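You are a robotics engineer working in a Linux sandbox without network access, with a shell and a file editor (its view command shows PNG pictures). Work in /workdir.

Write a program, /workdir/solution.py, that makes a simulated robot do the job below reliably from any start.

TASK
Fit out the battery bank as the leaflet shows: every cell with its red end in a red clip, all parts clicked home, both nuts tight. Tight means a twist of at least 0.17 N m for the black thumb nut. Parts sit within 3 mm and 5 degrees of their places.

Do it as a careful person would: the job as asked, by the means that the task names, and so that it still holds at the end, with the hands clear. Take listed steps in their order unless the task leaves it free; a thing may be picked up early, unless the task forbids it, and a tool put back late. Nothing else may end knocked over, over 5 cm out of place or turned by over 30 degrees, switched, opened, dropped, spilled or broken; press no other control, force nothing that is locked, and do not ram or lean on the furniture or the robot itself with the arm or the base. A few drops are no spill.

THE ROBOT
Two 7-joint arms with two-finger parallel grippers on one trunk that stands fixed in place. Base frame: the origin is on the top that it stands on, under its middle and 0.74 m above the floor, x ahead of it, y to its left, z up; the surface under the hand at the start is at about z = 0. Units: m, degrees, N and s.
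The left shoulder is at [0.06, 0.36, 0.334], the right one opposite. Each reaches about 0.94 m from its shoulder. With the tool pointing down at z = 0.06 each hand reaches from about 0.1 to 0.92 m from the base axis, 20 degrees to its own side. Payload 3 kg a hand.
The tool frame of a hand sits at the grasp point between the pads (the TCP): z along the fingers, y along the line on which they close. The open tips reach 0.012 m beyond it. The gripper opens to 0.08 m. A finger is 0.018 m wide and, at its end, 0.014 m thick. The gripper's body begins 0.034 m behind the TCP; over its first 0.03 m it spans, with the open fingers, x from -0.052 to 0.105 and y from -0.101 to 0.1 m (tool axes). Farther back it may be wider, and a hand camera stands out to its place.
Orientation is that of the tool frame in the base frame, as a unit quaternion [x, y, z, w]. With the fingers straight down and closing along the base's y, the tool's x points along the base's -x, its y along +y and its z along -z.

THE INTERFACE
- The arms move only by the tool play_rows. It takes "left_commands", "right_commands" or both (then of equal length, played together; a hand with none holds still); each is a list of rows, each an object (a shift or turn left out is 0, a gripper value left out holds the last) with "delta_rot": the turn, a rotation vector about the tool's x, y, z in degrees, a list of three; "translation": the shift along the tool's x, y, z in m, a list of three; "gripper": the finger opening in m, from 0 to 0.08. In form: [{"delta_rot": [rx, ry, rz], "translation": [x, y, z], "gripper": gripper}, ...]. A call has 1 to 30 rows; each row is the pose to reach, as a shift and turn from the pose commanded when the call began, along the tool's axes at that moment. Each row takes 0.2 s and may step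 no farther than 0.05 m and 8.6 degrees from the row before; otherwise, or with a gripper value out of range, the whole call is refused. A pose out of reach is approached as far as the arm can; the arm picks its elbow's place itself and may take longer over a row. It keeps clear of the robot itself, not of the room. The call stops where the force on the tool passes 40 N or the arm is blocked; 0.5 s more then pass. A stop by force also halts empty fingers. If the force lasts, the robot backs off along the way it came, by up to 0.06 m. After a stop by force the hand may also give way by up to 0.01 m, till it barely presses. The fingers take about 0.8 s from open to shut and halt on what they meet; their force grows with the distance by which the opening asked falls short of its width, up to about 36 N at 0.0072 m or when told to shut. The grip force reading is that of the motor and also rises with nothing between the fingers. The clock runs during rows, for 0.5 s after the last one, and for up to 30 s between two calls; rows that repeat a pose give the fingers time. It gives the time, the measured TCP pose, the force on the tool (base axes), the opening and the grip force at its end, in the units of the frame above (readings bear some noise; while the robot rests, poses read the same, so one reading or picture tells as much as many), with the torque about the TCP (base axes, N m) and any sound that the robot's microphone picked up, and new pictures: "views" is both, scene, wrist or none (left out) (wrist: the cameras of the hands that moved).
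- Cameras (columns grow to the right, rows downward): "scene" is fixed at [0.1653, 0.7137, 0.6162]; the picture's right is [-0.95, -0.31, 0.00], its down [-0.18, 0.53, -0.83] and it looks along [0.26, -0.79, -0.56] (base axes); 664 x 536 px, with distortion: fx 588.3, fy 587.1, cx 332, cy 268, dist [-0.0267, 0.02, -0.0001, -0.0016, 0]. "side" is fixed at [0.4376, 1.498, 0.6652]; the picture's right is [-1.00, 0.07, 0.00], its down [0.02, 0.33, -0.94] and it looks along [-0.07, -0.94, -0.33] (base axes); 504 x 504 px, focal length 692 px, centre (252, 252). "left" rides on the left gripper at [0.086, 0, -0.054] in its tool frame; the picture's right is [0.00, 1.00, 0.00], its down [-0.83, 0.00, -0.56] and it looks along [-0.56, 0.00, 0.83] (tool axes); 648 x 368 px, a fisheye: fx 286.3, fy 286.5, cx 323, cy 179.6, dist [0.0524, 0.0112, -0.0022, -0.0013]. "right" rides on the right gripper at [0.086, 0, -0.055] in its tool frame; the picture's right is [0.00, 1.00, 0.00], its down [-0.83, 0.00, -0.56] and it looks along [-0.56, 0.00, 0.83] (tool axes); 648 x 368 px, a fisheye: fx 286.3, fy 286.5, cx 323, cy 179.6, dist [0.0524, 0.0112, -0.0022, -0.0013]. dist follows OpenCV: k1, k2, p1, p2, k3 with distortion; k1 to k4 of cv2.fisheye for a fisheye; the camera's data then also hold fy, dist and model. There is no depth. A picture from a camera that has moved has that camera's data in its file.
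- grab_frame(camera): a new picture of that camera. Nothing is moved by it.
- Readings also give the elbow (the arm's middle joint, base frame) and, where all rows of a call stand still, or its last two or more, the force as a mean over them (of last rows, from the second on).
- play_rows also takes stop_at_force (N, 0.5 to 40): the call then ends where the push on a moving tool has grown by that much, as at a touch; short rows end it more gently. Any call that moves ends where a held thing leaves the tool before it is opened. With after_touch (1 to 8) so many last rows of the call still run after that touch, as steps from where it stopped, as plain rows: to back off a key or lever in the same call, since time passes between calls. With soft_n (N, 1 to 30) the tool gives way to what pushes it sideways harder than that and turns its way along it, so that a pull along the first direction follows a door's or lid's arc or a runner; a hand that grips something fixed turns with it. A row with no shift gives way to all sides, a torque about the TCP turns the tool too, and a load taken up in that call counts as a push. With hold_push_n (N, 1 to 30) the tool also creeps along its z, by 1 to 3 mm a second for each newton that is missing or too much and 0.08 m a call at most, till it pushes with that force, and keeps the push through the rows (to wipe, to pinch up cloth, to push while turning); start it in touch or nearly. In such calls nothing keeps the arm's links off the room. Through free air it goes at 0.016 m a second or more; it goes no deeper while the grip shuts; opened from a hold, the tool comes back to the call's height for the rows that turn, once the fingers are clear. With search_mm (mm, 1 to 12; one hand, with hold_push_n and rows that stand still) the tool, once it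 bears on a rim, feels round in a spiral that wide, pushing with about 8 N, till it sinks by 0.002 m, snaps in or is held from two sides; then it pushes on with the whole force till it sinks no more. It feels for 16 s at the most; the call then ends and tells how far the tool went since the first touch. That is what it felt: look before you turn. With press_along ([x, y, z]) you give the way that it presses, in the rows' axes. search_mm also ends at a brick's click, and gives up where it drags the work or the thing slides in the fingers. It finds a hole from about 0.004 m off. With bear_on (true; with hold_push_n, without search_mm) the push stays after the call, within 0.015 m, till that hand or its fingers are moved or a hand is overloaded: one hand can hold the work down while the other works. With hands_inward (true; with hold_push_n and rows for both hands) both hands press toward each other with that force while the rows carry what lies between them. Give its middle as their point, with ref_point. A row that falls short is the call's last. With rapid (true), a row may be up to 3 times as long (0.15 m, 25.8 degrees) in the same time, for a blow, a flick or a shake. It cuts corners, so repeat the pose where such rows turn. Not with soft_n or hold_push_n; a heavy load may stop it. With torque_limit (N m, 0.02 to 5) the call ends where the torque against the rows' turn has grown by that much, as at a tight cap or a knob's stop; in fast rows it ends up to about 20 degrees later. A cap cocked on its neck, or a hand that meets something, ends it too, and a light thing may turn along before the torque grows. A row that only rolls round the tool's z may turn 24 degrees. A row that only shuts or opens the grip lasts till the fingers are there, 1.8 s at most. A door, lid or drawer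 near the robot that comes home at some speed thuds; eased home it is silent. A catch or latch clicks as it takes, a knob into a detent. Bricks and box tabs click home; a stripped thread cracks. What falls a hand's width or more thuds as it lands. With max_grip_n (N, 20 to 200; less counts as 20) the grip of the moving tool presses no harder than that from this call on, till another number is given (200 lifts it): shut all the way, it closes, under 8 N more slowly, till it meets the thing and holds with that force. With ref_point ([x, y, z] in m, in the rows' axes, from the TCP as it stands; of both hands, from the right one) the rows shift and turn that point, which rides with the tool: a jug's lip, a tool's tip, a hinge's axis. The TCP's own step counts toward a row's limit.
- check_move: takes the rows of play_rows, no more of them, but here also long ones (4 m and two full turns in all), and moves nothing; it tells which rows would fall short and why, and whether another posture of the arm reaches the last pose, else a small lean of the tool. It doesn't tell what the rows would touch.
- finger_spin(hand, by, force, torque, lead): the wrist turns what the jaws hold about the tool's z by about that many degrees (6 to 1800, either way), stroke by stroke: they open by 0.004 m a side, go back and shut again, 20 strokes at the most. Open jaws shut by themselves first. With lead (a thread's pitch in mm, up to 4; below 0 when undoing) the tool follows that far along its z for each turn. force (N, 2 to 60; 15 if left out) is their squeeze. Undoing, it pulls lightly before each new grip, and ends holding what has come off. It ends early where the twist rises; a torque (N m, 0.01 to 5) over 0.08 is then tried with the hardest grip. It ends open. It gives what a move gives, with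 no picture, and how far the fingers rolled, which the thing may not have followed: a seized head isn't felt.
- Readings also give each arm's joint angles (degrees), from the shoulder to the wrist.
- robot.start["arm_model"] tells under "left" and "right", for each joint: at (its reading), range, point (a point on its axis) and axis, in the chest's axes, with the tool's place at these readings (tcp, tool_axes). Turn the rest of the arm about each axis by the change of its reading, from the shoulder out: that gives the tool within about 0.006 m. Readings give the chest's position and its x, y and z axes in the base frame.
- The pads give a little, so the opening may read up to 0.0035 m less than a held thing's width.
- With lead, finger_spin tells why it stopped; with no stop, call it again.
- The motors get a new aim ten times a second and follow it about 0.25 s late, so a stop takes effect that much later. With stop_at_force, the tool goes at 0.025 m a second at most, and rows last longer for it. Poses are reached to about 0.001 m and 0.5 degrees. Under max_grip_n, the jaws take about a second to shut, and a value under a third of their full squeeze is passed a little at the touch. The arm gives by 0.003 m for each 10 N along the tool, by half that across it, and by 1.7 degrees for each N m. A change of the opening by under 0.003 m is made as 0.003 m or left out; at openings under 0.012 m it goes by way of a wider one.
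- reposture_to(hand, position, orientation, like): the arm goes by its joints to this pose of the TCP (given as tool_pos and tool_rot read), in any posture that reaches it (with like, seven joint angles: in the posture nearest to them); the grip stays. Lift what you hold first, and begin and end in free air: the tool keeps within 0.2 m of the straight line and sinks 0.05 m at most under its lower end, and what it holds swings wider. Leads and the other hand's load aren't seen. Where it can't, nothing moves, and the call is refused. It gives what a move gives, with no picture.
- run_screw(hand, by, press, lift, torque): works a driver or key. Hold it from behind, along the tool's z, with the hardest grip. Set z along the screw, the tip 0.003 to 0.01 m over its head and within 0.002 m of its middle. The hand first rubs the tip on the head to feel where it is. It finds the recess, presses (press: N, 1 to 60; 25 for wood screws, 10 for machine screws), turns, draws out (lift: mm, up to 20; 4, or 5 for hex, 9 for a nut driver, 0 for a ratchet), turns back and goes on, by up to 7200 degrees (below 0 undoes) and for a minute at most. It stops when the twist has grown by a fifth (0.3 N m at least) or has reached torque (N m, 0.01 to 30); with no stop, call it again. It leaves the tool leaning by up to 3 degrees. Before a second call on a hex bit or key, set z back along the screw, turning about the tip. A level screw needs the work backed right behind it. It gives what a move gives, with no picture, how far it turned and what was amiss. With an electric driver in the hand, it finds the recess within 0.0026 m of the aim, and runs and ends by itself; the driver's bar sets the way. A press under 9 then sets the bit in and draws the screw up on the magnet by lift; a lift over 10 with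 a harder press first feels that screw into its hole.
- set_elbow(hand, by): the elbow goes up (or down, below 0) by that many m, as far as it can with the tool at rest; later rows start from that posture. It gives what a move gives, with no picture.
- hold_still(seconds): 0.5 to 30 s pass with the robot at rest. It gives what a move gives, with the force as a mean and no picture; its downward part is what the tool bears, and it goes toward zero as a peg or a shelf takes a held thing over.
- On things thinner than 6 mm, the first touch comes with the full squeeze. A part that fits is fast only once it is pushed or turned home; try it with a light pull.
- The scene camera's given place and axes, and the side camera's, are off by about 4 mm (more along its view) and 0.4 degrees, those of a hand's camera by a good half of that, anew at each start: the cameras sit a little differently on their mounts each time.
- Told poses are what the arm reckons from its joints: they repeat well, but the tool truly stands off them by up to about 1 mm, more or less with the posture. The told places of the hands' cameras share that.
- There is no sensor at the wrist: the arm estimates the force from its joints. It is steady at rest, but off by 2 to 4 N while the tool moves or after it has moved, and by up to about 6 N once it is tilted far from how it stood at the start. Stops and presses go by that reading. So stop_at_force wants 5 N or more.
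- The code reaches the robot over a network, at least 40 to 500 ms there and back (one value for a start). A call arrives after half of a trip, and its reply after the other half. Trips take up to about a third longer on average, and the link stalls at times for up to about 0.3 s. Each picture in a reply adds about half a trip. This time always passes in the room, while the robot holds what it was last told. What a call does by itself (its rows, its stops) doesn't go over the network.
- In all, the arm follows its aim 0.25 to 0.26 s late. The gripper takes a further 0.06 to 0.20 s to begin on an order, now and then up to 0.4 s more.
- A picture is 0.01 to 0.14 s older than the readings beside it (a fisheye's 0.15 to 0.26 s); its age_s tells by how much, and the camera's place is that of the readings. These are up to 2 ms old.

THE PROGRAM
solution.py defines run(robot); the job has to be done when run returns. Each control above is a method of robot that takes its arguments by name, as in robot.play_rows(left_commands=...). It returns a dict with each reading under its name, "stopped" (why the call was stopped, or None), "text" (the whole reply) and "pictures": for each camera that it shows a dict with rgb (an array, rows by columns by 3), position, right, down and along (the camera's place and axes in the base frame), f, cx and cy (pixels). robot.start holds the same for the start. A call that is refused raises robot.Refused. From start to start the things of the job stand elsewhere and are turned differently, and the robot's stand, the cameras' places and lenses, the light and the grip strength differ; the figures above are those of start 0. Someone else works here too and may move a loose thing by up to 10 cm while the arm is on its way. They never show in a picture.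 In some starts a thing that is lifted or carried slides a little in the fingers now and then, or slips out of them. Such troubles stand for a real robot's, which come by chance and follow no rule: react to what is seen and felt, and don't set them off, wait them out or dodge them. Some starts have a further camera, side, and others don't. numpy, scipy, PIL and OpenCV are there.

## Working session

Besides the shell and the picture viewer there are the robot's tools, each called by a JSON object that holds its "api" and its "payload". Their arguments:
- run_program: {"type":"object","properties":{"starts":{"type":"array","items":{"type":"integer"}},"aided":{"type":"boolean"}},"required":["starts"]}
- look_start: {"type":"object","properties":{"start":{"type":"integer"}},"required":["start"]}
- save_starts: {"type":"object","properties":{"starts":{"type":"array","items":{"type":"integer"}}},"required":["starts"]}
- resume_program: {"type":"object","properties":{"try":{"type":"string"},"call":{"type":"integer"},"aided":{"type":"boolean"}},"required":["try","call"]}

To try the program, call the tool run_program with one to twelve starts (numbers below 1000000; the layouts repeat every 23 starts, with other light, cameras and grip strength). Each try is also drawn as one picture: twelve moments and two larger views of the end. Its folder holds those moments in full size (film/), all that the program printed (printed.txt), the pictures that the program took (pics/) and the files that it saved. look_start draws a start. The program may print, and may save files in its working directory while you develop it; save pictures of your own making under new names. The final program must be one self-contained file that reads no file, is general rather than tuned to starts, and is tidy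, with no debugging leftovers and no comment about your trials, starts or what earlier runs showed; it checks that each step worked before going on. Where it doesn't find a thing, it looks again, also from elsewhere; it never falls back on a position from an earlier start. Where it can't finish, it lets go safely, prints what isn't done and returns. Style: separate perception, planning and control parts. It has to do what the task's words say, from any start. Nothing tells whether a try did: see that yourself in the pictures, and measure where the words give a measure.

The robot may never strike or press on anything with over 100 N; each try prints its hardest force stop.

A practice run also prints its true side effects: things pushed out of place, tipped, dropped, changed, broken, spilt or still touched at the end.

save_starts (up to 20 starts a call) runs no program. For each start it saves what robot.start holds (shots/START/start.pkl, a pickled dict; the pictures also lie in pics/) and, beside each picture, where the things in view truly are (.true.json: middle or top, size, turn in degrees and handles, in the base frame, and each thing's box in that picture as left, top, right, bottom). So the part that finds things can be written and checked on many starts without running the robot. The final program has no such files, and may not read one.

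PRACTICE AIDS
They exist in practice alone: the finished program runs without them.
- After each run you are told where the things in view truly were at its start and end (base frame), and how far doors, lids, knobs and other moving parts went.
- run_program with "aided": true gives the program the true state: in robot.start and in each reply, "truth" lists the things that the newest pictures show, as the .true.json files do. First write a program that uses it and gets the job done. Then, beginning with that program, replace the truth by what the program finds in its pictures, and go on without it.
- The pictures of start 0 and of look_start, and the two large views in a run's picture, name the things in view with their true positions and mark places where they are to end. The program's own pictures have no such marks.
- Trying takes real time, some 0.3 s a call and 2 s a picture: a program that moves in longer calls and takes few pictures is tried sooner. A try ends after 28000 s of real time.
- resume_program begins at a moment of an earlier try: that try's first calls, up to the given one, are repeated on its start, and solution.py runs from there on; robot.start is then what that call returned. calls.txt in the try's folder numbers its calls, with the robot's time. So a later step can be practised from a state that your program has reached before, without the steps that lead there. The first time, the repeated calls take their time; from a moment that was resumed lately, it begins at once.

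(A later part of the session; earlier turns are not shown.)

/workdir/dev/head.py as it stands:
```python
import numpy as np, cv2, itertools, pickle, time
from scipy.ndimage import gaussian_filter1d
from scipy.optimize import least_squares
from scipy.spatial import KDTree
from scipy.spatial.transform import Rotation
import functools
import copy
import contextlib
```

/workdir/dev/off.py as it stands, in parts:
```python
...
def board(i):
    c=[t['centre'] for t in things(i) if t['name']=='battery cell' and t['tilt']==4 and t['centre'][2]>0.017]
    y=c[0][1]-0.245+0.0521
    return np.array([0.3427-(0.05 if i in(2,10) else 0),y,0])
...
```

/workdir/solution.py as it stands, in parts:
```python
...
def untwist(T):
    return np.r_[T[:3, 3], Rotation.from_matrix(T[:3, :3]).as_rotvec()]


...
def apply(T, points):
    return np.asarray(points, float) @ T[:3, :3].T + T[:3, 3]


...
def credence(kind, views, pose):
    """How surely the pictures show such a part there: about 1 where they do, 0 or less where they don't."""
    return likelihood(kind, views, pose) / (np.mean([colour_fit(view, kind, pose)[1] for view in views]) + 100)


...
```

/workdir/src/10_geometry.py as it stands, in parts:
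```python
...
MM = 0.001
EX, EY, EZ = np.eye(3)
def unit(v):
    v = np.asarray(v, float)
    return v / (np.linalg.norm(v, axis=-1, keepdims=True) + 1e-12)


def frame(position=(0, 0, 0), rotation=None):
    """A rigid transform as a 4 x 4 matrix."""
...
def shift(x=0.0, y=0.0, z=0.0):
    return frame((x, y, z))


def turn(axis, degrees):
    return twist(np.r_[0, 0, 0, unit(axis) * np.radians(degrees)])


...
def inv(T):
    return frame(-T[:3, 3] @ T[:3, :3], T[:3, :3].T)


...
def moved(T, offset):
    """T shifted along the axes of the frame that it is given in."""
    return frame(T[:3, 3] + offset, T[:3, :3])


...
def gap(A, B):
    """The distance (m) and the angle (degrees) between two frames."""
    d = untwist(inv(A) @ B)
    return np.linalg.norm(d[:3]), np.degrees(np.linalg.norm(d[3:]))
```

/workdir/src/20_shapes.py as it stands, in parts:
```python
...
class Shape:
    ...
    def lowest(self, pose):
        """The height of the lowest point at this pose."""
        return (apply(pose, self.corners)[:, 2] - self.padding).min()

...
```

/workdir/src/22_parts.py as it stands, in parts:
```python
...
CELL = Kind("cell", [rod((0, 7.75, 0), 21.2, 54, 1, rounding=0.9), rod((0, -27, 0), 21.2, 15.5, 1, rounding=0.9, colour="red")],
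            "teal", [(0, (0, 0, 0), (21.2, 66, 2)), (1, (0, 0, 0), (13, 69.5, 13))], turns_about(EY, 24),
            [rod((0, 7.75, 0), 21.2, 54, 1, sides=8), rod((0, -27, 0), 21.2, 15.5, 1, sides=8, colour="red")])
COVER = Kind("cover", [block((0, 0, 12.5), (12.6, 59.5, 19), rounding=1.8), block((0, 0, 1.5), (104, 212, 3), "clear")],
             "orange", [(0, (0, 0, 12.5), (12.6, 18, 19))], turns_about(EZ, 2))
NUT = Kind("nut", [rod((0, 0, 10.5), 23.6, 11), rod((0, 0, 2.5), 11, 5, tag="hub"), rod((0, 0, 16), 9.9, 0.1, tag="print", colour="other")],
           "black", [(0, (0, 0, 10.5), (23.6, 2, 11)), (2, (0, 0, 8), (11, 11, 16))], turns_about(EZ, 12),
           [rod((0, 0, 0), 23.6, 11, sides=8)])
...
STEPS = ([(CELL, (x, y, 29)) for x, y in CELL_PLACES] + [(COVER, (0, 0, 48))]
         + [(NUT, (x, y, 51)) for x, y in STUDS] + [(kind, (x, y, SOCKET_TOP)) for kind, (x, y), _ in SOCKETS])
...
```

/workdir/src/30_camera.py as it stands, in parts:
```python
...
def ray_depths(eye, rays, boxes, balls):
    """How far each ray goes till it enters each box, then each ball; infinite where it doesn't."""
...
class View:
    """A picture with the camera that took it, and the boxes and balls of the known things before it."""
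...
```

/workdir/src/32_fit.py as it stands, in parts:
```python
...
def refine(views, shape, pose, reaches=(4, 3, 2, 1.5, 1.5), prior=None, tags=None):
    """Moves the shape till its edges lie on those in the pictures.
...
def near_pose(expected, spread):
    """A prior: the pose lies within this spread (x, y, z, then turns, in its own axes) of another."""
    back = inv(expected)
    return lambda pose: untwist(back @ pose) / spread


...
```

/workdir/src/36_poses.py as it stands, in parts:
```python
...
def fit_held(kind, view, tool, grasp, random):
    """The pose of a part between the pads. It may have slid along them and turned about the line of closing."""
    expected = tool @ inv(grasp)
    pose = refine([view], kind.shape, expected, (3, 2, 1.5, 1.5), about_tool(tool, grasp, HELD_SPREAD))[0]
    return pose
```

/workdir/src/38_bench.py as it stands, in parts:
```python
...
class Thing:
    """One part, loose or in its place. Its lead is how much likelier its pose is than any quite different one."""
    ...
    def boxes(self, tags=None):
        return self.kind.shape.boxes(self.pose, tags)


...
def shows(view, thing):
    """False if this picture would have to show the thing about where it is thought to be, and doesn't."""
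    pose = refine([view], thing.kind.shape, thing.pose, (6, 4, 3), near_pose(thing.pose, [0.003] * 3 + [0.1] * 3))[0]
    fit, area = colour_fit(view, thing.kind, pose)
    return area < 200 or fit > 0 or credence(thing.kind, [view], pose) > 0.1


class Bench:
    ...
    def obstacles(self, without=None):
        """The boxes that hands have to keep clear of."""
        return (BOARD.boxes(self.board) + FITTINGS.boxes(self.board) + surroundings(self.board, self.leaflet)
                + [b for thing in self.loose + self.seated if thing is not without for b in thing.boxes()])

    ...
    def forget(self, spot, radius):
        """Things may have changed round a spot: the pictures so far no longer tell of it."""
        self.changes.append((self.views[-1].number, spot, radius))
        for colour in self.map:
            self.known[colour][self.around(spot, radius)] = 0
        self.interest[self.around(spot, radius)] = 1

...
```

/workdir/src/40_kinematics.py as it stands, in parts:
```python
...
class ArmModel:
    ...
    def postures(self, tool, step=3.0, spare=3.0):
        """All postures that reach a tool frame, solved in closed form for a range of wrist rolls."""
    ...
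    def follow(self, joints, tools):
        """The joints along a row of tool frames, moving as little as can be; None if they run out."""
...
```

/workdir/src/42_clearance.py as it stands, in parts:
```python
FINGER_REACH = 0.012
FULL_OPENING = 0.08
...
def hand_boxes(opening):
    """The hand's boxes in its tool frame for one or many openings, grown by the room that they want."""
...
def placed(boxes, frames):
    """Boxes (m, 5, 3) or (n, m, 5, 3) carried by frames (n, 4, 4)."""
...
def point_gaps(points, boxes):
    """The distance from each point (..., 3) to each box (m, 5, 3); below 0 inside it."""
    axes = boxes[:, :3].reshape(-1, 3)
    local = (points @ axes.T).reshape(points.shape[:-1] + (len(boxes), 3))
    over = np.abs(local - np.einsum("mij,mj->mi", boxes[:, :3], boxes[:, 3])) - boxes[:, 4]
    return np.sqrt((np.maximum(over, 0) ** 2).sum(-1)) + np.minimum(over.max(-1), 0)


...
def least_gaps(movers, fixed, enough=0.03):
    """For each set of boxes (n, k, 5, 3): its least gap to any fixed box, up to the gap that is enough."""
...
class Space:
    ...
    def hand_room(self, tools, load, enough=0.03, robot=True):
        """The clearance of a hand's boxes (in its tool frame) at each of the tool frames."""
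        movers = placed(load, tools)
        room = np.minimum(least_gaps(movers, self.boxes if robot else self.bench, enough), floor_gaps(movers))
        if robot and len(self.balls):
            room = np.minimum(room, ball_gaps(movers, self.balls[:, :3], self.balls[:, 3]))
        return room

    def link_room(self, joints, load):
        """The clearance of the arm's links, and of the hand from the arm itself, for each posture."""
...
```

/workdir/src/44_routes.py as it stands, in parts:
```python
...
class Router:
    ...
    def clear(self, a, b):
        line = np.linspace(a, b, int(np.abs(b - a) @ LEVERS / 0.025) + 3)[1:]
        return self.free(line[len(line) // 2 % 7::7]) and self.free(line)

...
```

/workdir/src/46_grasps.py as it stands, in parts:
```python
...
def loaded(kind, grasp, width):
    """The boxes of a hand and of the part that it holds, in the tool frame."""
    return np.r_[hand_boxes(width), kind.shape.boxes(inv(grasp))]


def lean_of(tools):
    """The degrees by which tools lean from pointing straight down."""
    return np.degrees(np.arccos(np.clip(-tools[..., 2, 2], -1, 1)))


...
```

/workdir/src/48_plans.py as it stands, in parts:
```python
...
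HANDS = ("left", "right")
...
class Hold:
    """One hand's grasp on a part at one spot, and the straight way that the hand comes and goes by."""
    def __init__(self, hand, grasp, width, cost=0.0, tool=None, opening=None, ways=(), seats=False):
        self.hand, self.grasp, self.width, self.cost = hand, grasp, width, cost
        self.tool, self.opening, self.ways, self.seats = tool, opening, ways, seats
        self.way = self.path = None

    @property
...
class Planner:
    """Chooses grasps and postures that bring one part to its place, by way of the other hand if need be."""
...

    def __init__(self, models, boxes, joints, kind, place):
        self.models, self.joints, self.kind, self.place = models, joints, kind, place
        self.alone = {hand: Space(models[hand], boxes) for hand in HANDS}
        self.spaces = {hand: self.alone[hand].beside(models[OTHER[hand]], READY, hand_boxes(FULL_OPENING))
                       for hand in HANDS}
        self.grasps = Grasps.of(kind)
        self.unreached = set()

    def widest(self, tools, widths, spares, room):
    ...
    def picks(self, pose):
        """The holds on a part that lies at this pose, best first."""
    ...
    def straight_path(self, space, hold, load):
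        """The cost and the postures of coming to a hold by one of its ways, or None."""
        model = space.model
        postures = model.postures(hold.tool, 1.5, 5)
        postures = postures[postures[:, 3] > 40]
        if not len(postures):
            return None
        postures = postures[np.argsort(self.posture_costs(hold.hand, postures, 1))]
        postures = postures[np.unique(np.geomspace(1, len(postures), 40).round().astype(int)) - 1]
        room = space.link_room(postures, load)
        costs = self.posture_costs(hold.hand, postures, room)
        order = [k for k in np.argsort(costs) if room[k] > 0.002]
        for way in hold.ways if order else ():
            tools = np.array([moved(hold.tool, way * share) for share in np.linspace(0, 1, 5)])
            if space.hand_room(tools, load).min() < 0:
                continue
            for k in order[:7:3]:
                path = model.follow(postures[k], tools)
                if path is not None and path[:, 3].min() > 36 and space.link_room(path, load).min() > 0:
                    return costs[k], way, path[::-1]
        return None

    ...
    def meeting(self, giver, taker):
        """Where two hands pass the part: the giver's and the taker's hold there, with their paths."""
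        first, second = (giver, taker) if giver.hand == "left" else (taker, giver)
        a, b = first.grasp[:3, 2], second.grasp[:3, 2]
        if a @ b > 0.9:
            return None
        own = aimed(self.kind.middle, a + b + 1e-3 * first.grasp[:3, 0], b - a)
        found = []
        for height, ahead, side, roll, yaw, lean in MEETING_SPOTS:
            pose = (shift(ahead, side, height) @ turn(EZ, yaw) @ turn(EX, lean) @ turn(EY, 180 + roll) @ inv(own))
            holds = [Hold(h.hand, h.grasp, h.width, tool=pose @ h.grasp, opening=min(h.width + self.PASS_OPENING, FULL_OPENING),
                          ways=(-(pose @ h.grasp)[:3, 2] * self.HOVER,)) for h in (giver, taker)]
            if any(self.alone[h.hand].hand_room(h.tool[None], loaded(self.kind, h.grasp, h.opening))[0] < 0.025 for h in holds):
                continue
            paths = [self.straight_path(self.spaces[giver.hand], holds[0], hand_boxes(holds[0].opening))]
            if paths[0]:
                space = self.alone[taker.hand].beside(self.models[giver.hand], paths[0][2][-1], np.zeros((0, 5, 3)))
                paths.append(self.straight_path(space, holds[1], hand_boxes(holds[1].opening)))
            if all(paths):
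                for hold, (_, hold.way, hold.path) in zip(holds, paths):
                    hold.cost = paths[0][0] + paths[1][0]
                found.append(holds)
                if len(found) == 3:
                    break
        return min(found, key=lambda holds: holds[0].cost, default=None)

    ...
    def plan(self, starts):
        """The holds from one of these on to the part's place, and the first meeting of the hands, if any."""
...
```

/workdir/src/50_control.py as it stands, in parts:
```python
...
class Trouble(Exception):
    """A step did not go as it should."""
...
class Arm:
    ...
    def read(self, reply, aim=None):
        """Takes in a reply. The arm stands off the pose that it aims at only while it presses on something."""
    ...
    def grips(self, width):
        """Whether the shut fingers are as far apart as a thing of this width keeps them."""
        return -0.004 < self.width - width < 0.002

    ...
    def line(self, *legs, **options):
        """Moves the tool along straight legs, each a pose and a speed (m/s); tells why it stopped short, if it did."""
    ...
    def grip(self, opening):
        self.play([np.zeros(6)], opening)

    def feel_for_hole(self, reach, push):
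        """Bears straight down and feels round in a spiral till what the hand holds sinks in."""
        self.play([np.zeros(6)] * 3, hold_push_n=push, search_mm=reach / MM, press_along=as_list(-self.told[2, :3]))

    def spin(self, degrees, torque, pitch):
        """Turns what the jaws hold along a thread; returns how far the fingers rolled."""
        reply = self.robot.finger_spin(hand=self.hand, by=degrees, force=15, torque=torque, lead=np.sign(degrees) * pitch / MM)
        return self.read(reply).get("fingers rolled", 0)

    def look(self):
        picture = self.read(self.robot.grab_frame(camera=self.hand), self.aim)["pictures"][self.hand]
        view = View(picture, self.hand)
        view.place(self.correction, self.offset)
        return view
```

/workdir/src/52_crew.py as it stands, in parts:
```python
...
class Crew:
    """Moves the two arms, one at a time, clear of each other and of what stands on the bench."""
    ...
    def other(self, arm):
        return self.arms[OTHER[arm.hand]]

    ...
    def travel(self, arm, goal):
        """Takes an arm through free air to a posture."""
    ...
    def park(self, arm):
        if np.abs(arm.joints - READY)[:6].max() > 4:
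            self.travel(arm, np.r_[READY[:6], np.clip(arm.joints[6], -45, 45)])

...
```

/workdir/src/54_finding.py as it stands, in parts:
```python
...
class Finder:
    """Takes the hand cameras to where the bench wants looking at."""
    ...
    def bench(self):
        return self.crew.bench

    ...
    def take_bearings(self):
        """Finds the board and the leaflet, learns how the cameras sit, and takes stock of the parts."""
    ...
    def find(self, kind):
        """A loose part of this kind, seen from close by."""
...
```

```bash
cd /workdir; python - <<'E'
p='src/48_plans.py'; s=open(p).read()
s=s.replace('''        self.way = self.path = None
''','''        self.way = self.path = self.stroke = None
''')
s=s.replace('''    def __init__(self, models, boxes, joints, kind, place):
''','''    def __init__(self, models, boxes, joints, kind, place, barred=()):
''')
s=s.replace("self.unreached = set()\n","self.unreached, self.barred = set(barred), barred\n")
s=s.replace('''            if space.hand_room(tools, load).min() < 0:
                continue
            for k in order[:7:3]:
                path = model.follow(postures[k], tools)
                if path is not None and path[:, 3].min() > 36 and space.link_room(path, load).min() > 0:
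                    return costs[k], way, path[::-1]
''','''            if space.hand_room(tools, load).min() < 0:
                continue
            for k in order[:7:3]:
                paths = [model.follow(postures[k], row) for row in (tools, hold.stroke) if row is not None]
                if all(p is not None and p[:, 3].min() > 36 and space.link_room(p, load).min() > 0 for p in paths):
                    return costs[k], way, paths[0][::-1]
''')
s=s.replace('''            if any(self.alone[h.hand].hand_room(h.tool[None], loaded(self.kind, h.grasp, h.opening))[0] < 0.025 for h in holds):
''','''            if any(h.family in self.barred or self.alone[h.hand].hand_room(h.tool[None], loaded(self.kind, h.grasp, h.opening))[0] < 0.025
                   for h in holds):
''')
open(p,'w').write(s)
E
cat > src/485_tips.py <<'E'


# ======================================================================================
# Planning: work with the shut fingertips, and setting a part down
# ======================================================================================

@functools.cache
def fingertip_frames():
    """Tool frames that have the lowest edge of the shut fingertips at the origin; the most upright first."""
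    frames = []
    for lean, yaw in itertools.product((0, 15, 30, 45), range(0, 360, 15)):
        for axis in (EY, -EY, EX, -EX) if lean else (EY,):
            T = turn(EZ, yaw) @ turn(EY, 180) @ turn(axis, lean)
            frames.append(T @ frame(np.r_[np.sign(T[2, :2].round(6)) * (9, 14) * MM, -FINGER_REACH]))
    return np.array(frames)


def top_of(thing):
    """The point of a part's upper side that lies over its middle."""
    over = thing.spot + EZ * 0.1
    return over - EZ * ray_depths(over, -EZ[None], np.array(thing.boxes(["body"])), np.zeros((0, 4))).min()


def touch_on(planner, thing, stroke=np.zeros(3)):
    """A hold that sets the shut fingertips on top of a part, from which they can make this stroke and lift off."""
    load, tools = hand_boxes(0.0), frame(top_of(thing)) @ fingertip_frames()
    shifts = np.r_[np.linspace(0 * stroke, stroke, int(np.linalg.norm(stroke) / 0.012) + 2), [stroke + EZ * planner.HOVER]]
    along = np.array([frame(offset) for offset in shifts]) @ tools[:, None]
    room = planner.alone["right"].hand_room(along.reshape(-1, 4, 4), load, 0.004, False).reshape(len(tools), -1).min(1)
    found = []
    for k in np.argsort(lean_of(tools) / 15 - 400 * room, kind="stable"):
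        for hand in HANDS if room[k] > 0.0008 else ():
            hold = Hold(hand, None, 0.0, lean_of(tools[k]) / 15 - 400 * room[k], tools[k], 0.0, (EZ * planner.HOVER,))
            hold.stroke = along[k]
            way = hold.family not in planner.barred and planner.straight_path(planner.spaces[hand], hold, load)
            if way:
                hold.cost, hold.way, hold.path = hold.cost + 0.4 * way[0], *way[1:]
                found.append(hold)
        if len(found) > 7:
            break
    return min(found, key=lambda hold: hold.cost, default=None)


def crampedness(planner, boxes, frames):
    """For a part's boxes carried by each frame: its gap to other things, and how badly a hand gets at it there."""
    movers = placed(boxes, frames)
    space = planner.spaces["right"]
    spots = movers[:, 0, 3]
    gaps = least_gaps(movers, np.r_[planner.alone["left"].boxes, planner.alone["right"].boxes[len(space.bench):]])
    tall = point_gaps(spots * [1, 1, 0] + EZ * 0.05, space.tall).min(1)
    reach = np.min([np.linalg.norm((spots - model.shoulder)[:, :2], axis=1) for model in planner.models.values()], 0)
    return gaps, (3 * np.maximum(1 - gaps / 0.026, 0) + 2 * np.maximum(1 - tall / 0.11, 0)
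                  + 12 * np.maximum(1 - reach / 0.31, 0) + 12 * np.maximum(reach / 0.7 - 1, 0))


def drag_of(planner, thing):
    """A hold that draws a part over the bench, out to where it can be grasped; None if there is no such."""
    lengths = np.r_[0, 3, 7, 12:220:8] * MM
    bearings = np.radians(np.arange(0, 360, 7.5))
    shifts = np.c_[np.cos(bearings), np.sin(bearings), 0 * bearings][:, None] * lengths[:, None]
    gaps, cramped = crampedness(planner, np.array(thing.boxes()), np.array([frame(s) for s in shifts.reshape(-1, 3)]))
    gaps, cramped = gaps.reshape(shifts.shape[:2]), cramped.reshape(shifts.shape[:2])
    free = np.logical_and.accumulate(gaps > min(gaps[0, 0], 0.002) - 0.001, 1) & (lengths > 0.01)
    if thing.kind is CELL:
        free &= np.abs(unit(shifts) @ thing.pose[:3, 1]) > 0.93
    costs = np.where(free, cramped + lengths / 0.15, np.inf)
    tried, fallback = [], None
    for index in np.argsort(costs, axis=None):
        stroke = shifts.reshape(-1, 3)[index]
        if len(tried) == 10 or costs.flat[index] == np.inf:
            break
        if all(np.linalg.norm(stroke - other) > 0.03 for other in tried):
            tried.append(stroke)
            hold = touch_on(planner, thing, stroke)
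            trial = copy.copy(planner)
            trial.unreached = set()
            if hold and trial.plan(trial.picks(moved(thing.pose, stroke)))[0]:
                return hold
            fallback = fallback or hold
    return fallback


def rest_for(planner, held, random):
    """A hold at which the hand, pointing down, sets what it has on an open part of the bench."""
    down = turn(EY, 180)
    height = -planner.kind.shape.lowest(down @ inv(held.grasp))
    spots = planner.place[:3, 3] * [1, 1, 0] + random.uniform(-0.35, 0.35, (600, 3)) * [1, 1, 0] + EZ * max(height, 0.0135)
    tools = np.array([frame(spot) @ turn(EZ, yaw) @ down for spot, yaw in zip(spots, random.integers(0, 24, len(spots)) * 15)])
    gaps, cramped = crampedness(planner, np.array(planner.kind.shape.boxes(inv(held.grasp))), tools)
    for k in np.argsort(cramped)[:60]:
        hold = Hold(held.hand, held.grasp, held.width, 0, tools[k], min(held.width + 0.012, FULL_OPENING), (EZ * planner.HOVER,))
        way = gaps[k] > 0.003 and planner.straight_path(planner.spaces[held.hand], hold, hand_boxes(hold.opening))
        if way:
            hold.way, hold.path = way[1:]
            return hold
    return None
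E
cat > src/56_handling.py <<'E'


# ======================================================================================
# Control: taking, passing on and setting down parts
# ======================================================================================

# Speeds of the tool (m/s): near things, and where it may touch them.
NEAR, CREEP = 0.06, 0.009
# The push (N) that tells of a touch.
TOUCH = 7


class Handler:
    """Carries out holds on one kind of part."""

    def __init__(self, crew, kind, place):
        self.crew, self.bench, self.kind, self.place = crew, crew.bench, kind, place
        self.barred = set()

    def planner(self, without=None):
        joints = {hand: arm.joints for hand, arm in self.crew.arms.items()}
        return Planner(self.crew.models, self.bench.obstacles(without), joints, self.kind, self.place, self.barred)

    @contextlib.contextmanager
    def trying(self, hold):
        """A hold that gives trouble is not planned again."""
        try:
            yield self.crew.arms[hold.hand]
        except Trouble:
            self.barred.add(hold.family)
            raise

    def come_to(self, hold, posture, alone=True):
        with self.trying(hold) as arm:
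            if alone:
                self.crew.park(self.crew.other(arm))
            if not arm.part and abs(arm.width - hold.opening) > 0.0015:
                arm.grip(hold.opening)
            self.crew.travel(arm, posture)
        return arm

    def last_look(self, arm, thing):
        """Where a thing is as this arm reckons, from just before it."""
        view = self.crew.look(arm)
        if not shows(view, thing):
            raise Trouble(f"the {thing.kind.name} is no longer where it was")
        near = near_pose(thing.pose, [0.0007] * 3 + [0.02] * 3)
        return refine([view], thing.kind.shape, thing.pose, (3, 2, 1.5, 1.5), near)[0]

    def close_on(self, hold, pose):
        """Goes in round a part at this pose and shuts the fingers; backs out again if that fails."""
        tool = pose @ hold.grasp
        with self.trying(hold) as arm:
            arm.line((moved(tool, hold.way * 0.8), NEAR), (moved(tool, hold.way * 0.1), NEAR), (tool, 2 * CREEP), stop_at_force=TOUCH + 1)
            short = (inv(tool) @ arm.pose)[:3, 3]
            if np.linalg.norm(short) < 0.002:
                arm.grip(0.0)
                if arm.grips(hold.width):
                    arm.part, arm.hold = self.kind, Hold(arm.hand, hold.grasp @ shift(short[0], 0, short[2]), hold.width)
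                    return arm
                arm.grip(hold.opening)
            arm.line((moved(tool, hold.way), NEAR))
            raise Trouble(f"the {arm.hand} hand got no hold of the {self.kind.name}")

    def let_go(self, arm, hold):
        """Opens the fingers and backs away by the way of the hold."""
        arm.grip(hold.opening)
        arm.part = arm.hold = None
        arm.line((moved(arm.pose, hold.way * 0.3), NEAR / 2), (moved(arm.pose, hold.way), NEAR))

    def check_hold(self, arm):
        """Looks how the part lies in the hand now; returns its pose."""
        if not arm.grips(arm.hold.width):
            raise Trouble(f"the {self.kind.name} has slipped out of the {arm.hand} hand")
        view = self.crew.look(arm)
        pose = fit_held(self.kind, view, arm.pose, arm.hold.grasp, self.crew.random)
        arm.hold = Hold(arm.hand, inv(pose) @ arm.pose, arm.hold.width)
        return pose

    def pick(self, thing, hold):
        arm = self.come_to(hold, hold.path[0])
        pose = self.last_look(arm, thing)
        self.bench.forget(thing.spot, self.kind.radius + 0.015)
        self.close_on(hold, pose)
        self.bench.loose.remove(thing)
        arm.line((moved(arm.pose, hold.way * 0.25), NEAR / 2), (moved(arm.pose, hold.way), NEAR))

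    def pass_on(self, giving, taking):
        """Hands the part over, unless it turns out to have slid so far that the holds no longer fit."""
        giver = self.come_to(giving, giving.path[-1])
        pose = self.check_hold(giver)
        distance, angle = gap(pose @ taking.grasp, taking.tool)
        if distance > 0.003 or angle > 5:
            return
        taker = self.come_to(taking, taking.path[0], alone=False)
        if not giver.grips(giver.hold.width):
            raise Trouble(f"the {self.kind.name} has slipped out of the {giver.hand} hand")
        self.close_on(taking, self.last_look(taker, Thing(self.kind, pose)))
        self.let_go(giver, giving)

    def set_down(self, arm):
        """Puts what a hand holds on an open part of the bench."""
        hold = rest_for(self.planner(), arm.hold, self.crew.random)
        if not hold:
            raise Trouble(f"there is no room to put the {self.kind.name} down")
        self.come_to(hold, hold.path[0])
        arm.line((moved(hold.tool, EZ * 0.008), NEAR), (hold.tool, CREEP), stop_at_force=TOUCH)
        self.bench.loose.append(Thing(self.kind, arm.pose @ inv(arm.hold.grasp)))
        self.let_go(arm, hold)

    def touch(self, thing, hold):
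        """Sets the shut fingertips on top of a thing."""
        arm = self.come_to(hold, hold.path[0])
        tool = moved(hold.tool, (self.last_look(arm, thing) - thing.pose)[:3, 3])
        with self.trying(hold):
            arm.line((moved(tool, EZ * 0.004), NEAR), (moved(tool, -EZ * 0.006), CREEP), stop_at_force=TOUCH - 1)
            if not arm.stopped or arm.pose[2, 3] > tool[2, 3] + 0.003:
                arm.line((hold.hover, NEAR))
                raise Trouble(f"the {arm.hand} hand did not come to rest on the {self.kind.name}")
        return arm

    def drag(self, thing, hold):
        """Draws a part over the bench under the fingertips."""
        arm = self.touch(thing, hold)
        stroke = hold.stroke[-2][:3, 3] - hold.tool[:3, 3]
        start = arm.pose
        pressed = moved(start, -EZ * 0.0025)
        arm.line((pressed, CREEP))
        arm.line((moved(pressed, stroke), 0.025), stop_at_force=14)
        went = (arm.pose - start)[:3, 3] * [1, 1, 0]
        arm.line((moved(start, went + EZ * 0.006), NEAR / 2), (moved(start, went + hold.way), NEAR))
        self.bench.forget(thing.spot + went / 2, np.linalg.norm(went) / 2 + self.kind.radius + 0.015)
        thing.pose = moved(thing.pose, went)
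E
cat > src/58_fitting.py <<'E'


# ======================================================================================
# Control: putting parts in their places
# ======================================================================================

# How far above its place a part first meets its clips, its studs or its socket (m).
LEAD_IN = {CELL: 0.012, COVER: 0.018, NUT: 0.015}
PIN_LENGTH = 0.010
FIRM_PUSH = 24
# The nuts' thread, the twist that they are given (N m) and the least turn that runs one down (degrees).
PITCH, TIGHT, RUN_DOWN = 0.001, 0.25, 1500


class Fitter(Handler):
    """Sees one step of the leaflet through."""

    def __init__(self, crew, finder, kind, place):
        super().__init__(crew, kind, place)
        self.finder = finder

    def holder(self):
        return next((arm for arm in self.crew.arms.values() if arm.part), None)

    def fetch(self):
        """Finds the part and picks it up, after drawing it into the open if need be."""
        for _ in range(5):
            thing = self.finder.find(self.kind)
            planner = self.planner(thing)
            holds, _ = planner.plan(planner.picks(thing.pose))
            if holds:
                return self.pick(thing, holds[0])
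            hold = drag_of(planner, thing)
            if not hold:
                break
            self.drag(thing, hold)
        self.barred.clear()
        raise Trouble(f"no hand gets at the {self.kind.name}")

    def deliver(self):
        """Brings the part from the hand that holds it to its place."""
        for _ in range(7):
            arm = self.holder()
            holds, meeting = self.planner().plan([arm.hold])
            if not holds:
                break
            if meeting:
                self.pass_on(*meeting)
            elif self.seat(holds[-1]):
                return
        self.set_down(self.holder())
        raise Trouble(f"the {self.kind.name} could not be brought to its place as it was held")

    def seat(self, hold):
        """Puts the part in its place, unless it turns out to have slid so far that the hold no longer fits."""
        arm = self.come_to(hold, hold.path[0])
        self.check_hold(arm)
        tool = hold.tool @ inv(hold.grasp) @ arm.hold.grasp
        distance, angle = gap(tool, hold.tool)
        if distance > 0.003 or angle > 5:
            return False
        arm.sounds = ""
        if not self.enter(arm, tool):
            arm.line((moved(tool, hold.way), NEAR / 2))
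            raise Trouble(f"the {self.kind.name} did not find its way in")
        if self.kind is NUT:
            self.screw_down(arm)
        elif self.kind is not COVER:
            self.push_home(arm, tool)
        self.let_go(arm, hold)
        self.confirm(arm)
        return True

    def enter(self, arm, tool):
        """Lowers the part into its clips, over its studs or into its socket; tells whether it went in."""
        lead = LEAD_IN.get(self.kind, PIN_LENGTH)
        arm.line((moved(tool, EZ * 0.034), NEAR), (moved(tool, EZ * (lead + 0.003)), NEAR), stop_at_force=TOUCH + 1)
        if arm.stopped:
            return False
        arm.line((moved(tool, -EZ * 0.002), CREEP), stop_at_force=TOUCH + 1)
        if self.kind is not CELL and (arm.pose - tool)[2, 3] > lead - 0.003:
            arm.feel_for_hole(0.004, 10)
        return self.kind is CELL or (arm.pose - tool)[2, 3] < lead - 0.003

    def push_home(self, arm, tool):
        for push in (FIRM_PUSH, FIRM_PUSH + 8):
            if not arm.sounds:
                arm.line((moved(arm.pose, -EZ * ((arm.pose - tool)[2, 3] + 0.014)), CREEP), stop_at_force=push)
        if not arm.stopped:
            arm.line((arm.pose, NEAR))

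    def screw_down(self, arm):
        turned = 0
        for _ in range(4):
            turned += arm.spin(1800, TIGHT, PITCH)
            if arm.stopped:
                break

    def confirm(self, arm):
        """Checks by eye that the part is in its place."""
        view = self.crew.look(arm)
        pose = refine([view], self.kind.shape, self.place, (4, 3, 2, 1.5), near_pose(self.place, [0.002] * 3 + [0.05] * 3))[0]
        self.seen = pose
        self.bench.seated.append(Thing(self.kind, self.place))

    def recover(self):
        """After trouble: notes what has left the hands, and lifts them off the work."""
        for arm in self.crew.arms.values():
            if arm.part and not arm.grips(arm.hold.width):
                arm.part = arm.hold = None
                self.bench.forget(arm.pose[:3, 3], np.inf)
            if arm.pose[2, 3] < 0.06:
                arm.line((moved(arm.pose, EZ * 0.04), NEAR / 2))

    def see_through(self):
        for attempt in range(8):
            try:
                if not self.holder():
                    self.fetch()
                return self.deliver()
            except Trouble as trouble:
                print(f"{self.kind.name}: {trouble}")
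                self.recover()
        raise Trouble(f"the {self.kind.name} could not be put in its place")
E
cat > src/60_job.py <<'E'


# ======================================================================================
# The job
# ======================================================================================

def run(robot):
    crew = Crew(robot)
    finder = Finder(crew)
    done = 0
    try:
        finder.take_bearings()
        for kind, place in STEPS:
            Fitter(crew, finder, kind, crew.bench.board @ frame(np.array(place) * MM)).see_through()
            done += 1
    except Trouble as trouble:
        print(f"Stopped: {trouble}. Not done: " + ", ".join(kind.name for kind, _ in STEPS[done:]))
    for arm in crew.arms.values():
        with contextlib.suppress(Trouble):
            crew.park(arm)
E
mv src/485_tips.py src/48_tips.py; ls src
```

```text
10_geometry.py
20_shapes.py
22_parts.py
30_camera.py
31_colour.py
32_fit.py
34_board.py
36_poses.py
38_bench.py
40_kinematics.py
42_clearance.py
44_routes.py
46_grasps.py
48_plans.py
48_tips.py
49_viewpoints.py
50_control.py
52_crew.py
54_finding.py
56_handling.py
58_fitting.py
60_job.py
```

```bash
cd /workdir; ls runs/013_start1/pics | head -5; cat > dev/probe.py <<'E'


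# ---- practice tracer ----
import sys, traceback
np.set_printoptions(precision=1, suppress=True, linewidth=200)
_LOG=open('log.txt','w',buffering=1); _S=dict(n=0,t=0,truth=[],crew=None,pics=0); _REC=[]; _VIEWS={}
def log(*a): print(*a,file=_LOG)
def _B(p):
    b=_S['crew'].bench; return (apply(inv(b.board),p) if b else np.array(p))*1000
class _Proxy:
    def __init__(s,r): s.r=r; s.start=r.start; s.Refused=r.Refused
    def __getattr__(s,name):
        f=getattr(s.r,name)
        def g(**k):
            h=k.get('hand') or k.get('camera') or ('left' if 'left_commands' in k else 'right')
            try: r=f(**k)
            except s.Refused as e:
                _S['n']+=1; log('  #%d REFUSED'%_S['n'],name,h,e,np.round(k.get('like',[]))); raise
            _S['n']+=1; _S['t']=r['time']
            if name=='grab_frame': _S['truth']=r.get('truth',[]); _S['pics']+=1
            o={a:b for a,b in k.items() if a in('stop_at_force','hold_push_n','search_mm','by')}
            rows=k.get(h+'_commands')
            if rows: o['n']=len(rows); o['d']=np.array(rows[-1]['translation'])*1000; 
            if rows and 'gripper' in rows[0]: o={'grip':round(rows[0]['gripper']*1000,1)}
            x={a:b for a,b in r.items() if not a.startswith(('left_','right_','chest','stops so')) and a not in('text','pictures','truth','time') and b}
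            if name!='grab_frame' or x: log('  #%d %.0f'%(_S['n'],r['time']),name[:4],h[0],o or '','p',_B(r[h+'_tool_pos']),'f',np.array(r[h+'_ft_force']),'w %.1f'%(r[h+'_width']*1000),np.round(r[h+'_joint angles']).astype(int) if name[:4]=='repo' else '',x or '')
            return r
        return g
def _wrap(owner,name,after):
    f=owner[name] if isinstance(owner,dict) else getattr(owner,name)
    def g(*a,**k):
        t=time.process_time(); r=f(*a,**k); after(r,time.process_time()-t,*a); return r
    if isinstance(owner,dict): owner[name]=g
    else: setattr(owner,name,g)
_NAMES={'cell':'battery cell','cover':'cell cover','nut':'black thumb nut'}
def _err(kind,pose):
    lo=np.min([s.low for s in kind.shape.solids],0); hi=np.max([s.high for s in kind.shape.solids],0); c=apply(pose,(lo+hi)/2)
    m=[t for t in _S['truth'] if t['name']==_NAMES.get(kind.name,kind.name)]
    if not m: return ''
    t=min(m,key=lambda t:np.linalg.norm(c-t['centre']))
    return 'err %s tilt %.0f/%d'%((c-t['centre'])*1000,np.degrees(np.arccos(np.clip(pose[2,2],-1,1))),t['tilt'])
def _tw(T): return untwist(T)*[1000,1000,1000,57.3,57.3,57.3]
def _look(v,t,crew,arm):
    v.call=_S['n']; _VIEWS[v.call]=v_meta=dict(hand=v.hand,pose=v.pose,told=v.told,hands=np.float32(v.hands),balls=np.float32(v.balls),boxes=np.float32(v.boxes),tones=v.tones,tool=arm.pose,truth=_S['truth'])
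_wrap(Crew,'look',_look)
def _insp(r,t,f,thing):
    log('inspect',thing.kind.name,_B(thing.spot),'->',r and '%s %s cr %.2f lead %.0f %s'%(r.kind.name,_B(r.spot),r.credence,r.lead,_err(r.kind,r.pose)),'%.1fs'%t,'view',max(_VIEWS))
_wrap(Finder,'inspect',_insp)
def _ident(r,t,b,colour,spot,views,thorough):
    if thorough: _REC.append(('identify',colour,spot,[v.call for v in views],r and (r.kind.name,r.pose)))
_wrap(Bench,'identify',_ident)
def _held(r,t,kind,view,tool,grasp,rnd):
    _REC.append(('held',kind.name,view.call,tool,grasp,r)); log('held',kind.name,'view',view.call,_tw(inv(tool)@r@grasp),'cr %.2f'%credence(kind,[view],r),_err(kind,r),'%.1fs'%t)
_wrap(globals(),'fit_held',_held)
def _last(r,t,h,arm,thing):
    _REC.append(('last',thing.kind.name,max(_VIEWS),thing.pose,r)); log('last look',thing.kind.name,'view',max(_VIEWS),(r-thing.pose)[:3,3]*1000,'%.1f deg'%gap(r,thing.pose)[1],_err(thing.kind,r))
_wrap(Handler,'last_look',_last)
def _plan(r,t,p,starts):
    log('plan',p.kind.name,len(starts),r[0] and [(h.hand[0],round(h.width*1000),h.opening and round(h.opening*1000),h.tool is not None and round(float(lean_of(h.tool)))) for h in r[0]],'%.1fs'%t)
_wrap(Planner,'plan',_plan)
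def _drag(r,t,p,thing): log('drag',r and (r.hand,lean_of(r.tool).round(),(r.stroke[-2]-r.tool)[:3,3]*1000),'%.1fs'%t)
_wrap(globals(),'drag_of',_drag)
def _conf(r,t,f,arm):
    _REC.append(('seen',f.kind.name,max(_VIEWS),f.place,f.seen)); log('confirm',f.kind.name,'view',max(_VIEWS),_tw(inv(f.place)@f.seen),_err(f.kind,f.place),arm.sounds)
_wrap(Fitter,'confirm',_conf)
def _state(tag):
    c=_S['crew']; b=c.bench
    _REC.append(('state',tag,_S['n'],dict(board=b.board,leaflet=b.leaflet,cal={h:(a.correction,a.offset,a.mount) for h,a in c.arms.items()},joints={h:a.joints for h,a in c.arms.items()},
        loose=[(t.kind.name,t.pose,t.credence,t.inspected) for t in b.loose],seated=[(t.kind.name,t.pose) for t in b.seated])))
    pickle.dump((_VIEWS,_REC),open('rec.pkl','wb'))
def _bear(r,t,f):
    log('bearings',f.bench.board[:3,3]*1000,'%.0fs'%t,[(x.kind.name,tuple(_B(x.spot).round().astype(int).tolist()),round(float(x.credence),1)) for x in f.bench.loose])
_wrap(Finder,'take_bearings',_bear)
_init=Crew.__init__
def _ci(s,r): _S['crew']=s; _init(s,r)
Crew.__init__=_ci
_see=Fitter.see_through; _OUT=[]
def _st(f):
    k=_S['step']=_S.get('step',-1)+1
    if k not in DO: return
    log('=== step',k,f.kind.name,'call',_S['n'],'t %.0f'%_S['t']); _state(k); t0=_S['t']
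    try: _see(f)
    except Trouble as e:
        if not GO_ON: raise
        print(e); _OUT.append('%d:FAIL'%k)
        for a in f.crew.arms.values():
            if a.part: a.grip(0.06); a.part=a.hold=None
    else: _OUT.append('%d:%.0f'%(k,_S['t']-t0))
Fitter.see_through=_st
_rec=Fitter.recover
def _rc(f): log('TROUBLE',sys.exc_info()[1]); _state('trouble'); _rec(f)
Fitter.recover=_rc
_run=run
def run(robot):
    try: _run(_Proxy(robot))
    except Exception: traceback.print_exc(limit=-3,file=sys.stdout); log(traceback.format_exc())
    if _S['crew'].bench: _state('end')
    print(' '.join(_OUT),'| t %.0f pics %d cpu %.0f'%(_S['t'],_S['pics'],time.process_time()))
E
cat > dev/pb.sh <<'E'
#!/bin/bash
# pb.sh "DO-expression" GO_ON : practice build with tracer
cd /workdir; (cat dev/head.py src/[1-8]*.py; echo; echo "DO=list(${1:-range(18)}); GO_ON=${2:-0}"; cat dev/probe.py $3) > solution.py; python -m pyflakes solution.py 2>/dev/null | head; python -c "import solution"
E
chmod +x dev/pb.sh; dev/pb.sh "range(9,18)" 1
```

```text
000_left.json
000_left.png
000_right.json
000_right.png
000_scene.json
```

{"api": "run_program", "payload": {"starts": [0,6,10,16], "aided": true}}

```text
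start 0: the program ran to its end; ended at 7 s after 4 calls; force stops 0; side effects: none; picture: runs/016_start0/film.png
truly, at the start (base frame, m): cell cover middle [0.493, 0.03, 0.011], turned -90.0 degrees; yellow fuse middle [0.311, -0.406, 0.005], turned -95.0 degrees; green fuse middle [0.563, -0.164, 0.005], turned 48.0 degrees; orange fuse middle [0.531, -0.245, 0.005], turned -10.0 degrees; blue fuse middle [0.492, -0.172, 0.005], turned 50.0 degrees; black relay middle [0.438, -0.107, 0.014], turned 52.0 degrees; purple relay middle [0.142, 0.051, 0.014], turned -137.0 degrees; volt meter middle [0.286, -0.182, 0.014], turned 178.0 degrees; charging module middle [0.162, -0.257, 0.015], turned -14.0 degrees; isolator link middle [0.601, -0.261, 0.008], turned -162.0 degrees; battery cell middle [0.262, 0.245, 0.018], turned -90.0 degrees; battery cell middle [0.3, 0.245, 0.018], turned 90.0 degrees; battery cell middle [0.34, 0.245, 0.018], turned -90.0 degrees; battery cell middle [0.378, 0.245, 0.018], turned -90.0 degrees; battery cell middle [0.416, 0.245, 0.018], turned 90.0 degrees; battery cell middle [0.54, 0.168, 0.011], turned -4.0 degrees
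truly, at the end (base frame, m): cell cover middle [0.493, 0.03, 0.011], turned -90.0 degrees; yellow fuse middle [0.311, -0.406, 0.005], turned -95.0 degrees; green fuse middle [0.563, -0.164, 0.005], turned 48.0 degrees; orange fuse middle [0.531, -0.245, 0.005], turned -10.0 degrees; blue fuse middle [0.492, -0.172, 0.005], turned 50.0 degrees; black relay middle [0.438, -0.107, 0.014], turned 52.0 degrees; purple relay middle [0.142, 0.051, 0.014], turned -137.0 degrees; volt meter middle [0.286, -0.182, 0.014], turned 178.0 degrees; charging module middle [0.162, -0.257, 0.015], turned -14.0 degrees; isolator link middle [0.601, -0.261, 0.008], turned -162.0 degrees; battery cell middle [0.262, 0.245, 0.018], turned -90.0 degrees; battery cell middle [0.3, 0.245, 0.018], turned 90.0 degrees; battery cell middle [0.34, 0.245, 0.018], turned -90.0 degrees; battery cell middle [0.378, 0.245, 0.018], turned -90.0 degrees; battery cell middle [0.416, 0.245, 0.018], turned 90.0 degrees; battery cell middle [0.54, 0.168, 0.011], turned -4.0 degrees
Traceback (most recent call last):
  File "solution.py", line 2089, in look
    view = arm.look()
  File "solution.py", line 2020, in look
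    picture = self.read(self.robot.grab_frame(camera=self.hand), self.aim)["pictures"][self.hand]
                        ~~~~~~~~~~~~~~~~~~~~~^^^^^^^^^^^^^^^^^^
  File "solution.py", line 2514, in g
    _S['n']+=1; _S['t']=r['time']
                        ~^^^^^^^^
KeyError: 'time'
 | t 6 pics 0 cpu 0

start 6: the program ran to its end; ended at 5 s after 4 calls; force stops 0; side effects: none; picture: runs/016_start6/film.png
truly, at the start (base frame, m): cell cover middle [0.493, 0.03, 0.011], turned -90.0 degrees; yellow fuse middle [0.484, -0.297, 0.023], turned 90.0 degrees; green fuse middle [0.459, -0.393, 0.005], turned 84.0 degrees; orange fuse middle [0.105, -0.135, 0.005], turned 153.0 degrees; blue fuse middle [0.287, -0.354, 0.005], turned 71.0 degrees; black relay middle [0.2, 0.085, 0.014], turned -87.0 degrees; purple relay middle [0.501, -0.192, 0.014], turned 48.0 degrees; volt meter middle [0.105, -0.034, 0.014], turned -80.0 degrees; charging module middle [0.387, -0.383, 0.015], turned -24.0 degrees; isolator link middle [0.232, -0.185, 0.016], turned -133.0 degrees; battery cell middle [0.119, 0.153, 0.011], turned -109.0 degrees; battery cell middle [0.3, 0.245, 0.018], turned 90.0 degrees; battery cell middle [0.34, 0.245, 0.018], turned -90.0 degrees; battery cell middle [0.378, 0.245, 0.018], turned -90.0 degrees; battery cell middle [0.416, 0.245, 0.018], turned 90.0 degrees; battery cell middle [0.537, 0.216, 0.011], turned 96.0 degrees
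truly, at the end (base frame, m): cell cover middle [0.493, 0.03, 0.011], turned -90.0 degrees; yellow fuse middle [0.484, -0.297, 0.023], turned 90.0 degrees; green fuse middle [0.459, -0.393, 0.005], turned 84.0 degrees; orange fuse middle [0.105, -0.135, 0.005], turned 153.0 degrees; blue fuse middle [0.287, -0.354, 0.005], turned 71.0 degrees; black relay middle [0.2, 0.085, 0.014], turned -87.0 degrees; purple relay middle [0.501, -0.192, 0.014], turned 48.0 degrees; volt meter middle [0.105, -0.034, 0.014], turned -80.0 degrees; charging module middle [0.387, -0.383, 0.015], turned -24.0 degrees; isolator link middle [0.232, -0.185, 0.016], turned -133.0 degrees; battery cell middle [0.119, 0.153, 0.011], turned -109.0 degrees; battery cell middle [0.3, 0.245, 0.018], turned 90.0 degrees; battery cell middle [0.34, 0.245, 0.018], turned -90.0 degrees; battery cell middle [0.378, 0.245, 0.018], turned -90.0 degrees; battery cell middle [0.416, 0.245, 0.018], turned 90.0 degrees; battery cell middle [0.537, 0.216, 0.011], turned 96.0 degrees
Traceback (most recent call last):
  File "solution.py", line 2089, in look
    view = arm.look()
  File "solution.py", line 2020, in look
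    picture = self.read(self.robot.grab_frame(camera=self.hand), self.aim)["pictures"][self.hand]
                        ~~~~~~~~~~~~~~~~~~~~~^^^^^^^^^^^^^^^^^^
  File "solution.py", line 2514, in g
    _S['n']+=1; _S['t']=r['time']
                        ~^^^^^^^^
KeyError: 'time'
 | t 5 pics 0 cpu 0

start 10: the program ran to its end; ended at 9 s after 4 calls; force stops 0; side effects: none; picture: runs/016_start10/film.png
truly, at the start (base frame, m): cell cover middle [0.444, -0.429, 0.011], turned -85.0 degrees; yellow fuse middle [0.123, -0.751, 0.005], turned 38.0 degrees; green fuse middle [0.085, -0.567, 0.005], turned -105.0 degrees; orange fuse middle [0.415, -0.864, 0.005], turned 27.0 degrees; blue fuse middle [0.143, -0.667, 0.005], turned 104.0 degrees; black relay middle [0.488, -0.816, 0.014], turned 156.0 degrees; purple relay middle [0.097, -0.495, 0.014], turned 115.0 degrees; volt meter middle [0.046, -0.77, 0.014], turned 67.0 degrees; charging module middle [0.435, -0.619, 0.013], turned -53.0 degrees; isolator link middle [0.273, -0.81, 0.008], turned 120.0 degrees; battery cell middle [0.139, -0.219, 0.011], turned 34.0 degrees; battery cell middle [0.25, -0.205, 0.018], turned 90.0 degrees; battery cell middle [0.29, -0.205, 0.018], turned -90.0 degrees; battery cell middle [0.328, -0.205, 0.018], turned -90.0 degrees; battery cell middle [0.366, -0.205, 0.018], turned 90.0 degrees; battery cell middle [0.443, -0.283, 0.011], turned 7.0 degrees
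truly, at the end (base frame, m): cell cover middle [0.444, -0.429, 0.011], turned -85.0 degrees; yellow fuse middle [0.123, -0.751, 0.005], turned 38.0 degrees; green fuse middle [0.085, -0.567, 0.005], turned -105.0 degrees; orange fuse middle [0.415, -0.864, 0.005], turned 27.0 degrees; blue fuse middle [0.143, -0.667, 0.005], turned 104.0 degrees; black relay middle [0.488, -0.816, 0.014], turned 156.0 degrees; purple relay middle [0.097, -0.495, 0.014], turned 115.0 degrees; volt meter middle [0.046, -0.77, 0.014], turned 67.0 degrees; charging module middle [0.435, -0.619, 0.013], turned -53.0 degrees; isolator link middle [0.273, -0.81, 0.008], turned 120.0 degrees; battery cell middle [0.139, -0.219, 0.011], turned 34.0 degrees; battery cell middle [0.25, -0.205, 0.018], turned 90.0 degrees; battery cell middle [0.29, -0.205, 0.018], turned -90.0 degrees; battery cell middle [0.328, -0.205, 0.018], turned -90.0 degrees; battery cell middle [0.366, -0.205, 0.018], turned 90.0 degrees; battery cell middle [0.443, -0.283, 0.011], turned 7.0 degrees
Traceback (most recent call last):
  File "solution.py", line 2089, in look
    view = arm.look()
  File "solution.py", line 2020, in look
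    picture = self.read(self.robot.grab_frame(camera=self.hand), self.aim)["pictures"][self.hand]
                        ~~~~~~~~~~~~~~~~~~~~~^^^^^^^^^^^^^^^^^^
  File "solution.py", line 2514, in g
    _S['n']+=1; _S['t']=r['time']
                        ~^^^^^^^^
KeyError: 'time'
 | t 8 pics 0 cpu 1

start 16: the program ran to its end; ended at 6 s after 4 calls; force stops 0; side effects: none; picture: runs/016_start16/film.png
truly, at the start (base frame, m): cell cover middle [0.494, -0.036, 0.011], turned -72.0 degrees; yellow fuse middle [0.298, -0.471, 0.005], turned 31.0 degrees; green fuse middle [0.128, -0.173, 0.005], turned 175.0 degrees; orange fuse middle [0.161, -0.432, 0.005], turned -9.0 degrees; blue fuse middle [0.549, -0.308, 0.005], turned -11.0 degrees; black relay middle [0.191, -0.303, 0.014], turned 74.0 degrees; purple relay middle [0.167, -0.24, 0.014], turned 111.0 degrees; volt meter middle [0.518, -0.432, 0.013], turned 95.0 degrees; charging module middle [0.236, -0.517, 0.015], turned 103.0 degrees; isolator link middle [0.125, -0.114, 0.008], turned 63.0 degrees; battery cell middle [0.159, 0.121, 0.011], turned -151.0 degrees; battery cell middle [0.3, 0.145, 0.018], turned 90.0 degrees; battery cell middle [0.34, 0.145, 0.018], turned -90.0 degrees; battery cell middle [0.378, 0.145, 0.018], turned -90.0 degrees; battery cell middle [0.416, 0.145, 0.018], turned 90.0 degrees; battery cell middle [0.454, 0.145, 0.018], turned -90.0 degrees
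truly, at the end (base frame, m): cell cover middle [0.494, -0.036, 0.011], turned -72.0 degrees; yellow fuse middle [0.298, -0.471, 0.005], turned 31.0 degrees; green fuse middle [0.128, -0.173, 0.005], turned 175.0 degrees; orange fuse middle [0.161, -0.432, 0.005], turned -9.0 degrees; blue fuse middle [0.549, -0.308, 0.005], turned -11.0 degrees; black relay middle [0.191, -0.303, 0.014], turned 74.0 degrees; purple relay middle [0.167, -0.24, 0.014], turned 111.0 degrees; volt meter middle [0.518, -0.432, 0.013], turned 95.0 degrees; charging module middle [0.236, -0.517, 0.015], turned 103.0 degrees; isolator link middle [0.125, -0.114, 0.008], turned 63.0 degrees; battery cell middle [0.159, 0.121, 0.011], turned -151.0 degrees; battery cell middle [0.3, 0.145, 0.018], turned 90.0 degrees; battery cell middle [0.34, 0.145, 0.018], turned -90.0 degrees; battery cell middle [0.378, 0.145, 0.018], turned -90.0 degrees; battery cell middle [0.416, 0.145, 0.018], turned 90.0 degrees; battery cell middle [0.454, 0.145, 0.018], turned -90.0 degrees
Traceback (most recent call last):
  File "solution.py", line 2089, in look
    view = arm.look()
  File "solution.py", line 2020, in look
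    picture = self.read(self.robot.grab_frame(camera=self.hand), self.aim)["pictures"][self.hand]
                        ~~~~~~~~~~~~~~~~~~~~~^^^^^^^^^^^^^^^^^^
  File "solution.py", line 2514, in g
    _S['n']+=1; _S['t']=r['time']
                        ~^^^^^^^^
KeyError: 'time'
 | t 6 pics 0 cpu 0
```

```bash
cd /workdir; python - <<'E'
p='src/50_control.py'; s=open(p).read()
s=s.replace('''        picture = self.read(self.robot.grab_frame(camera=self.hand), self.aim)["pictures"][self.hand]
        view = View(picture, self.hand)
''','''        view = View(self.robot.grab_frame(camera=self.hand)["pictures"][self.hand], self.hand)
''')
open(p,'w').write(s)
p='dev/probe.py'; s=open(p).read()
s=s.replace("""            _S['n']+=1; _S['t']=r['time']
            if name=='grab_frame': _S['truth']=r.get('truth',[]); _S['pics']+=1
""","""            _S['n']+=1
            if name=='grab_frame': _S['truth']=r.get('truth',[]); _S['pics']+=1; return r
            _S['t']=r['time']
""")
open(p,'w').write(s)
E
dev/pb.sh "range(9,18)" 1
```

```text
(no output)
```

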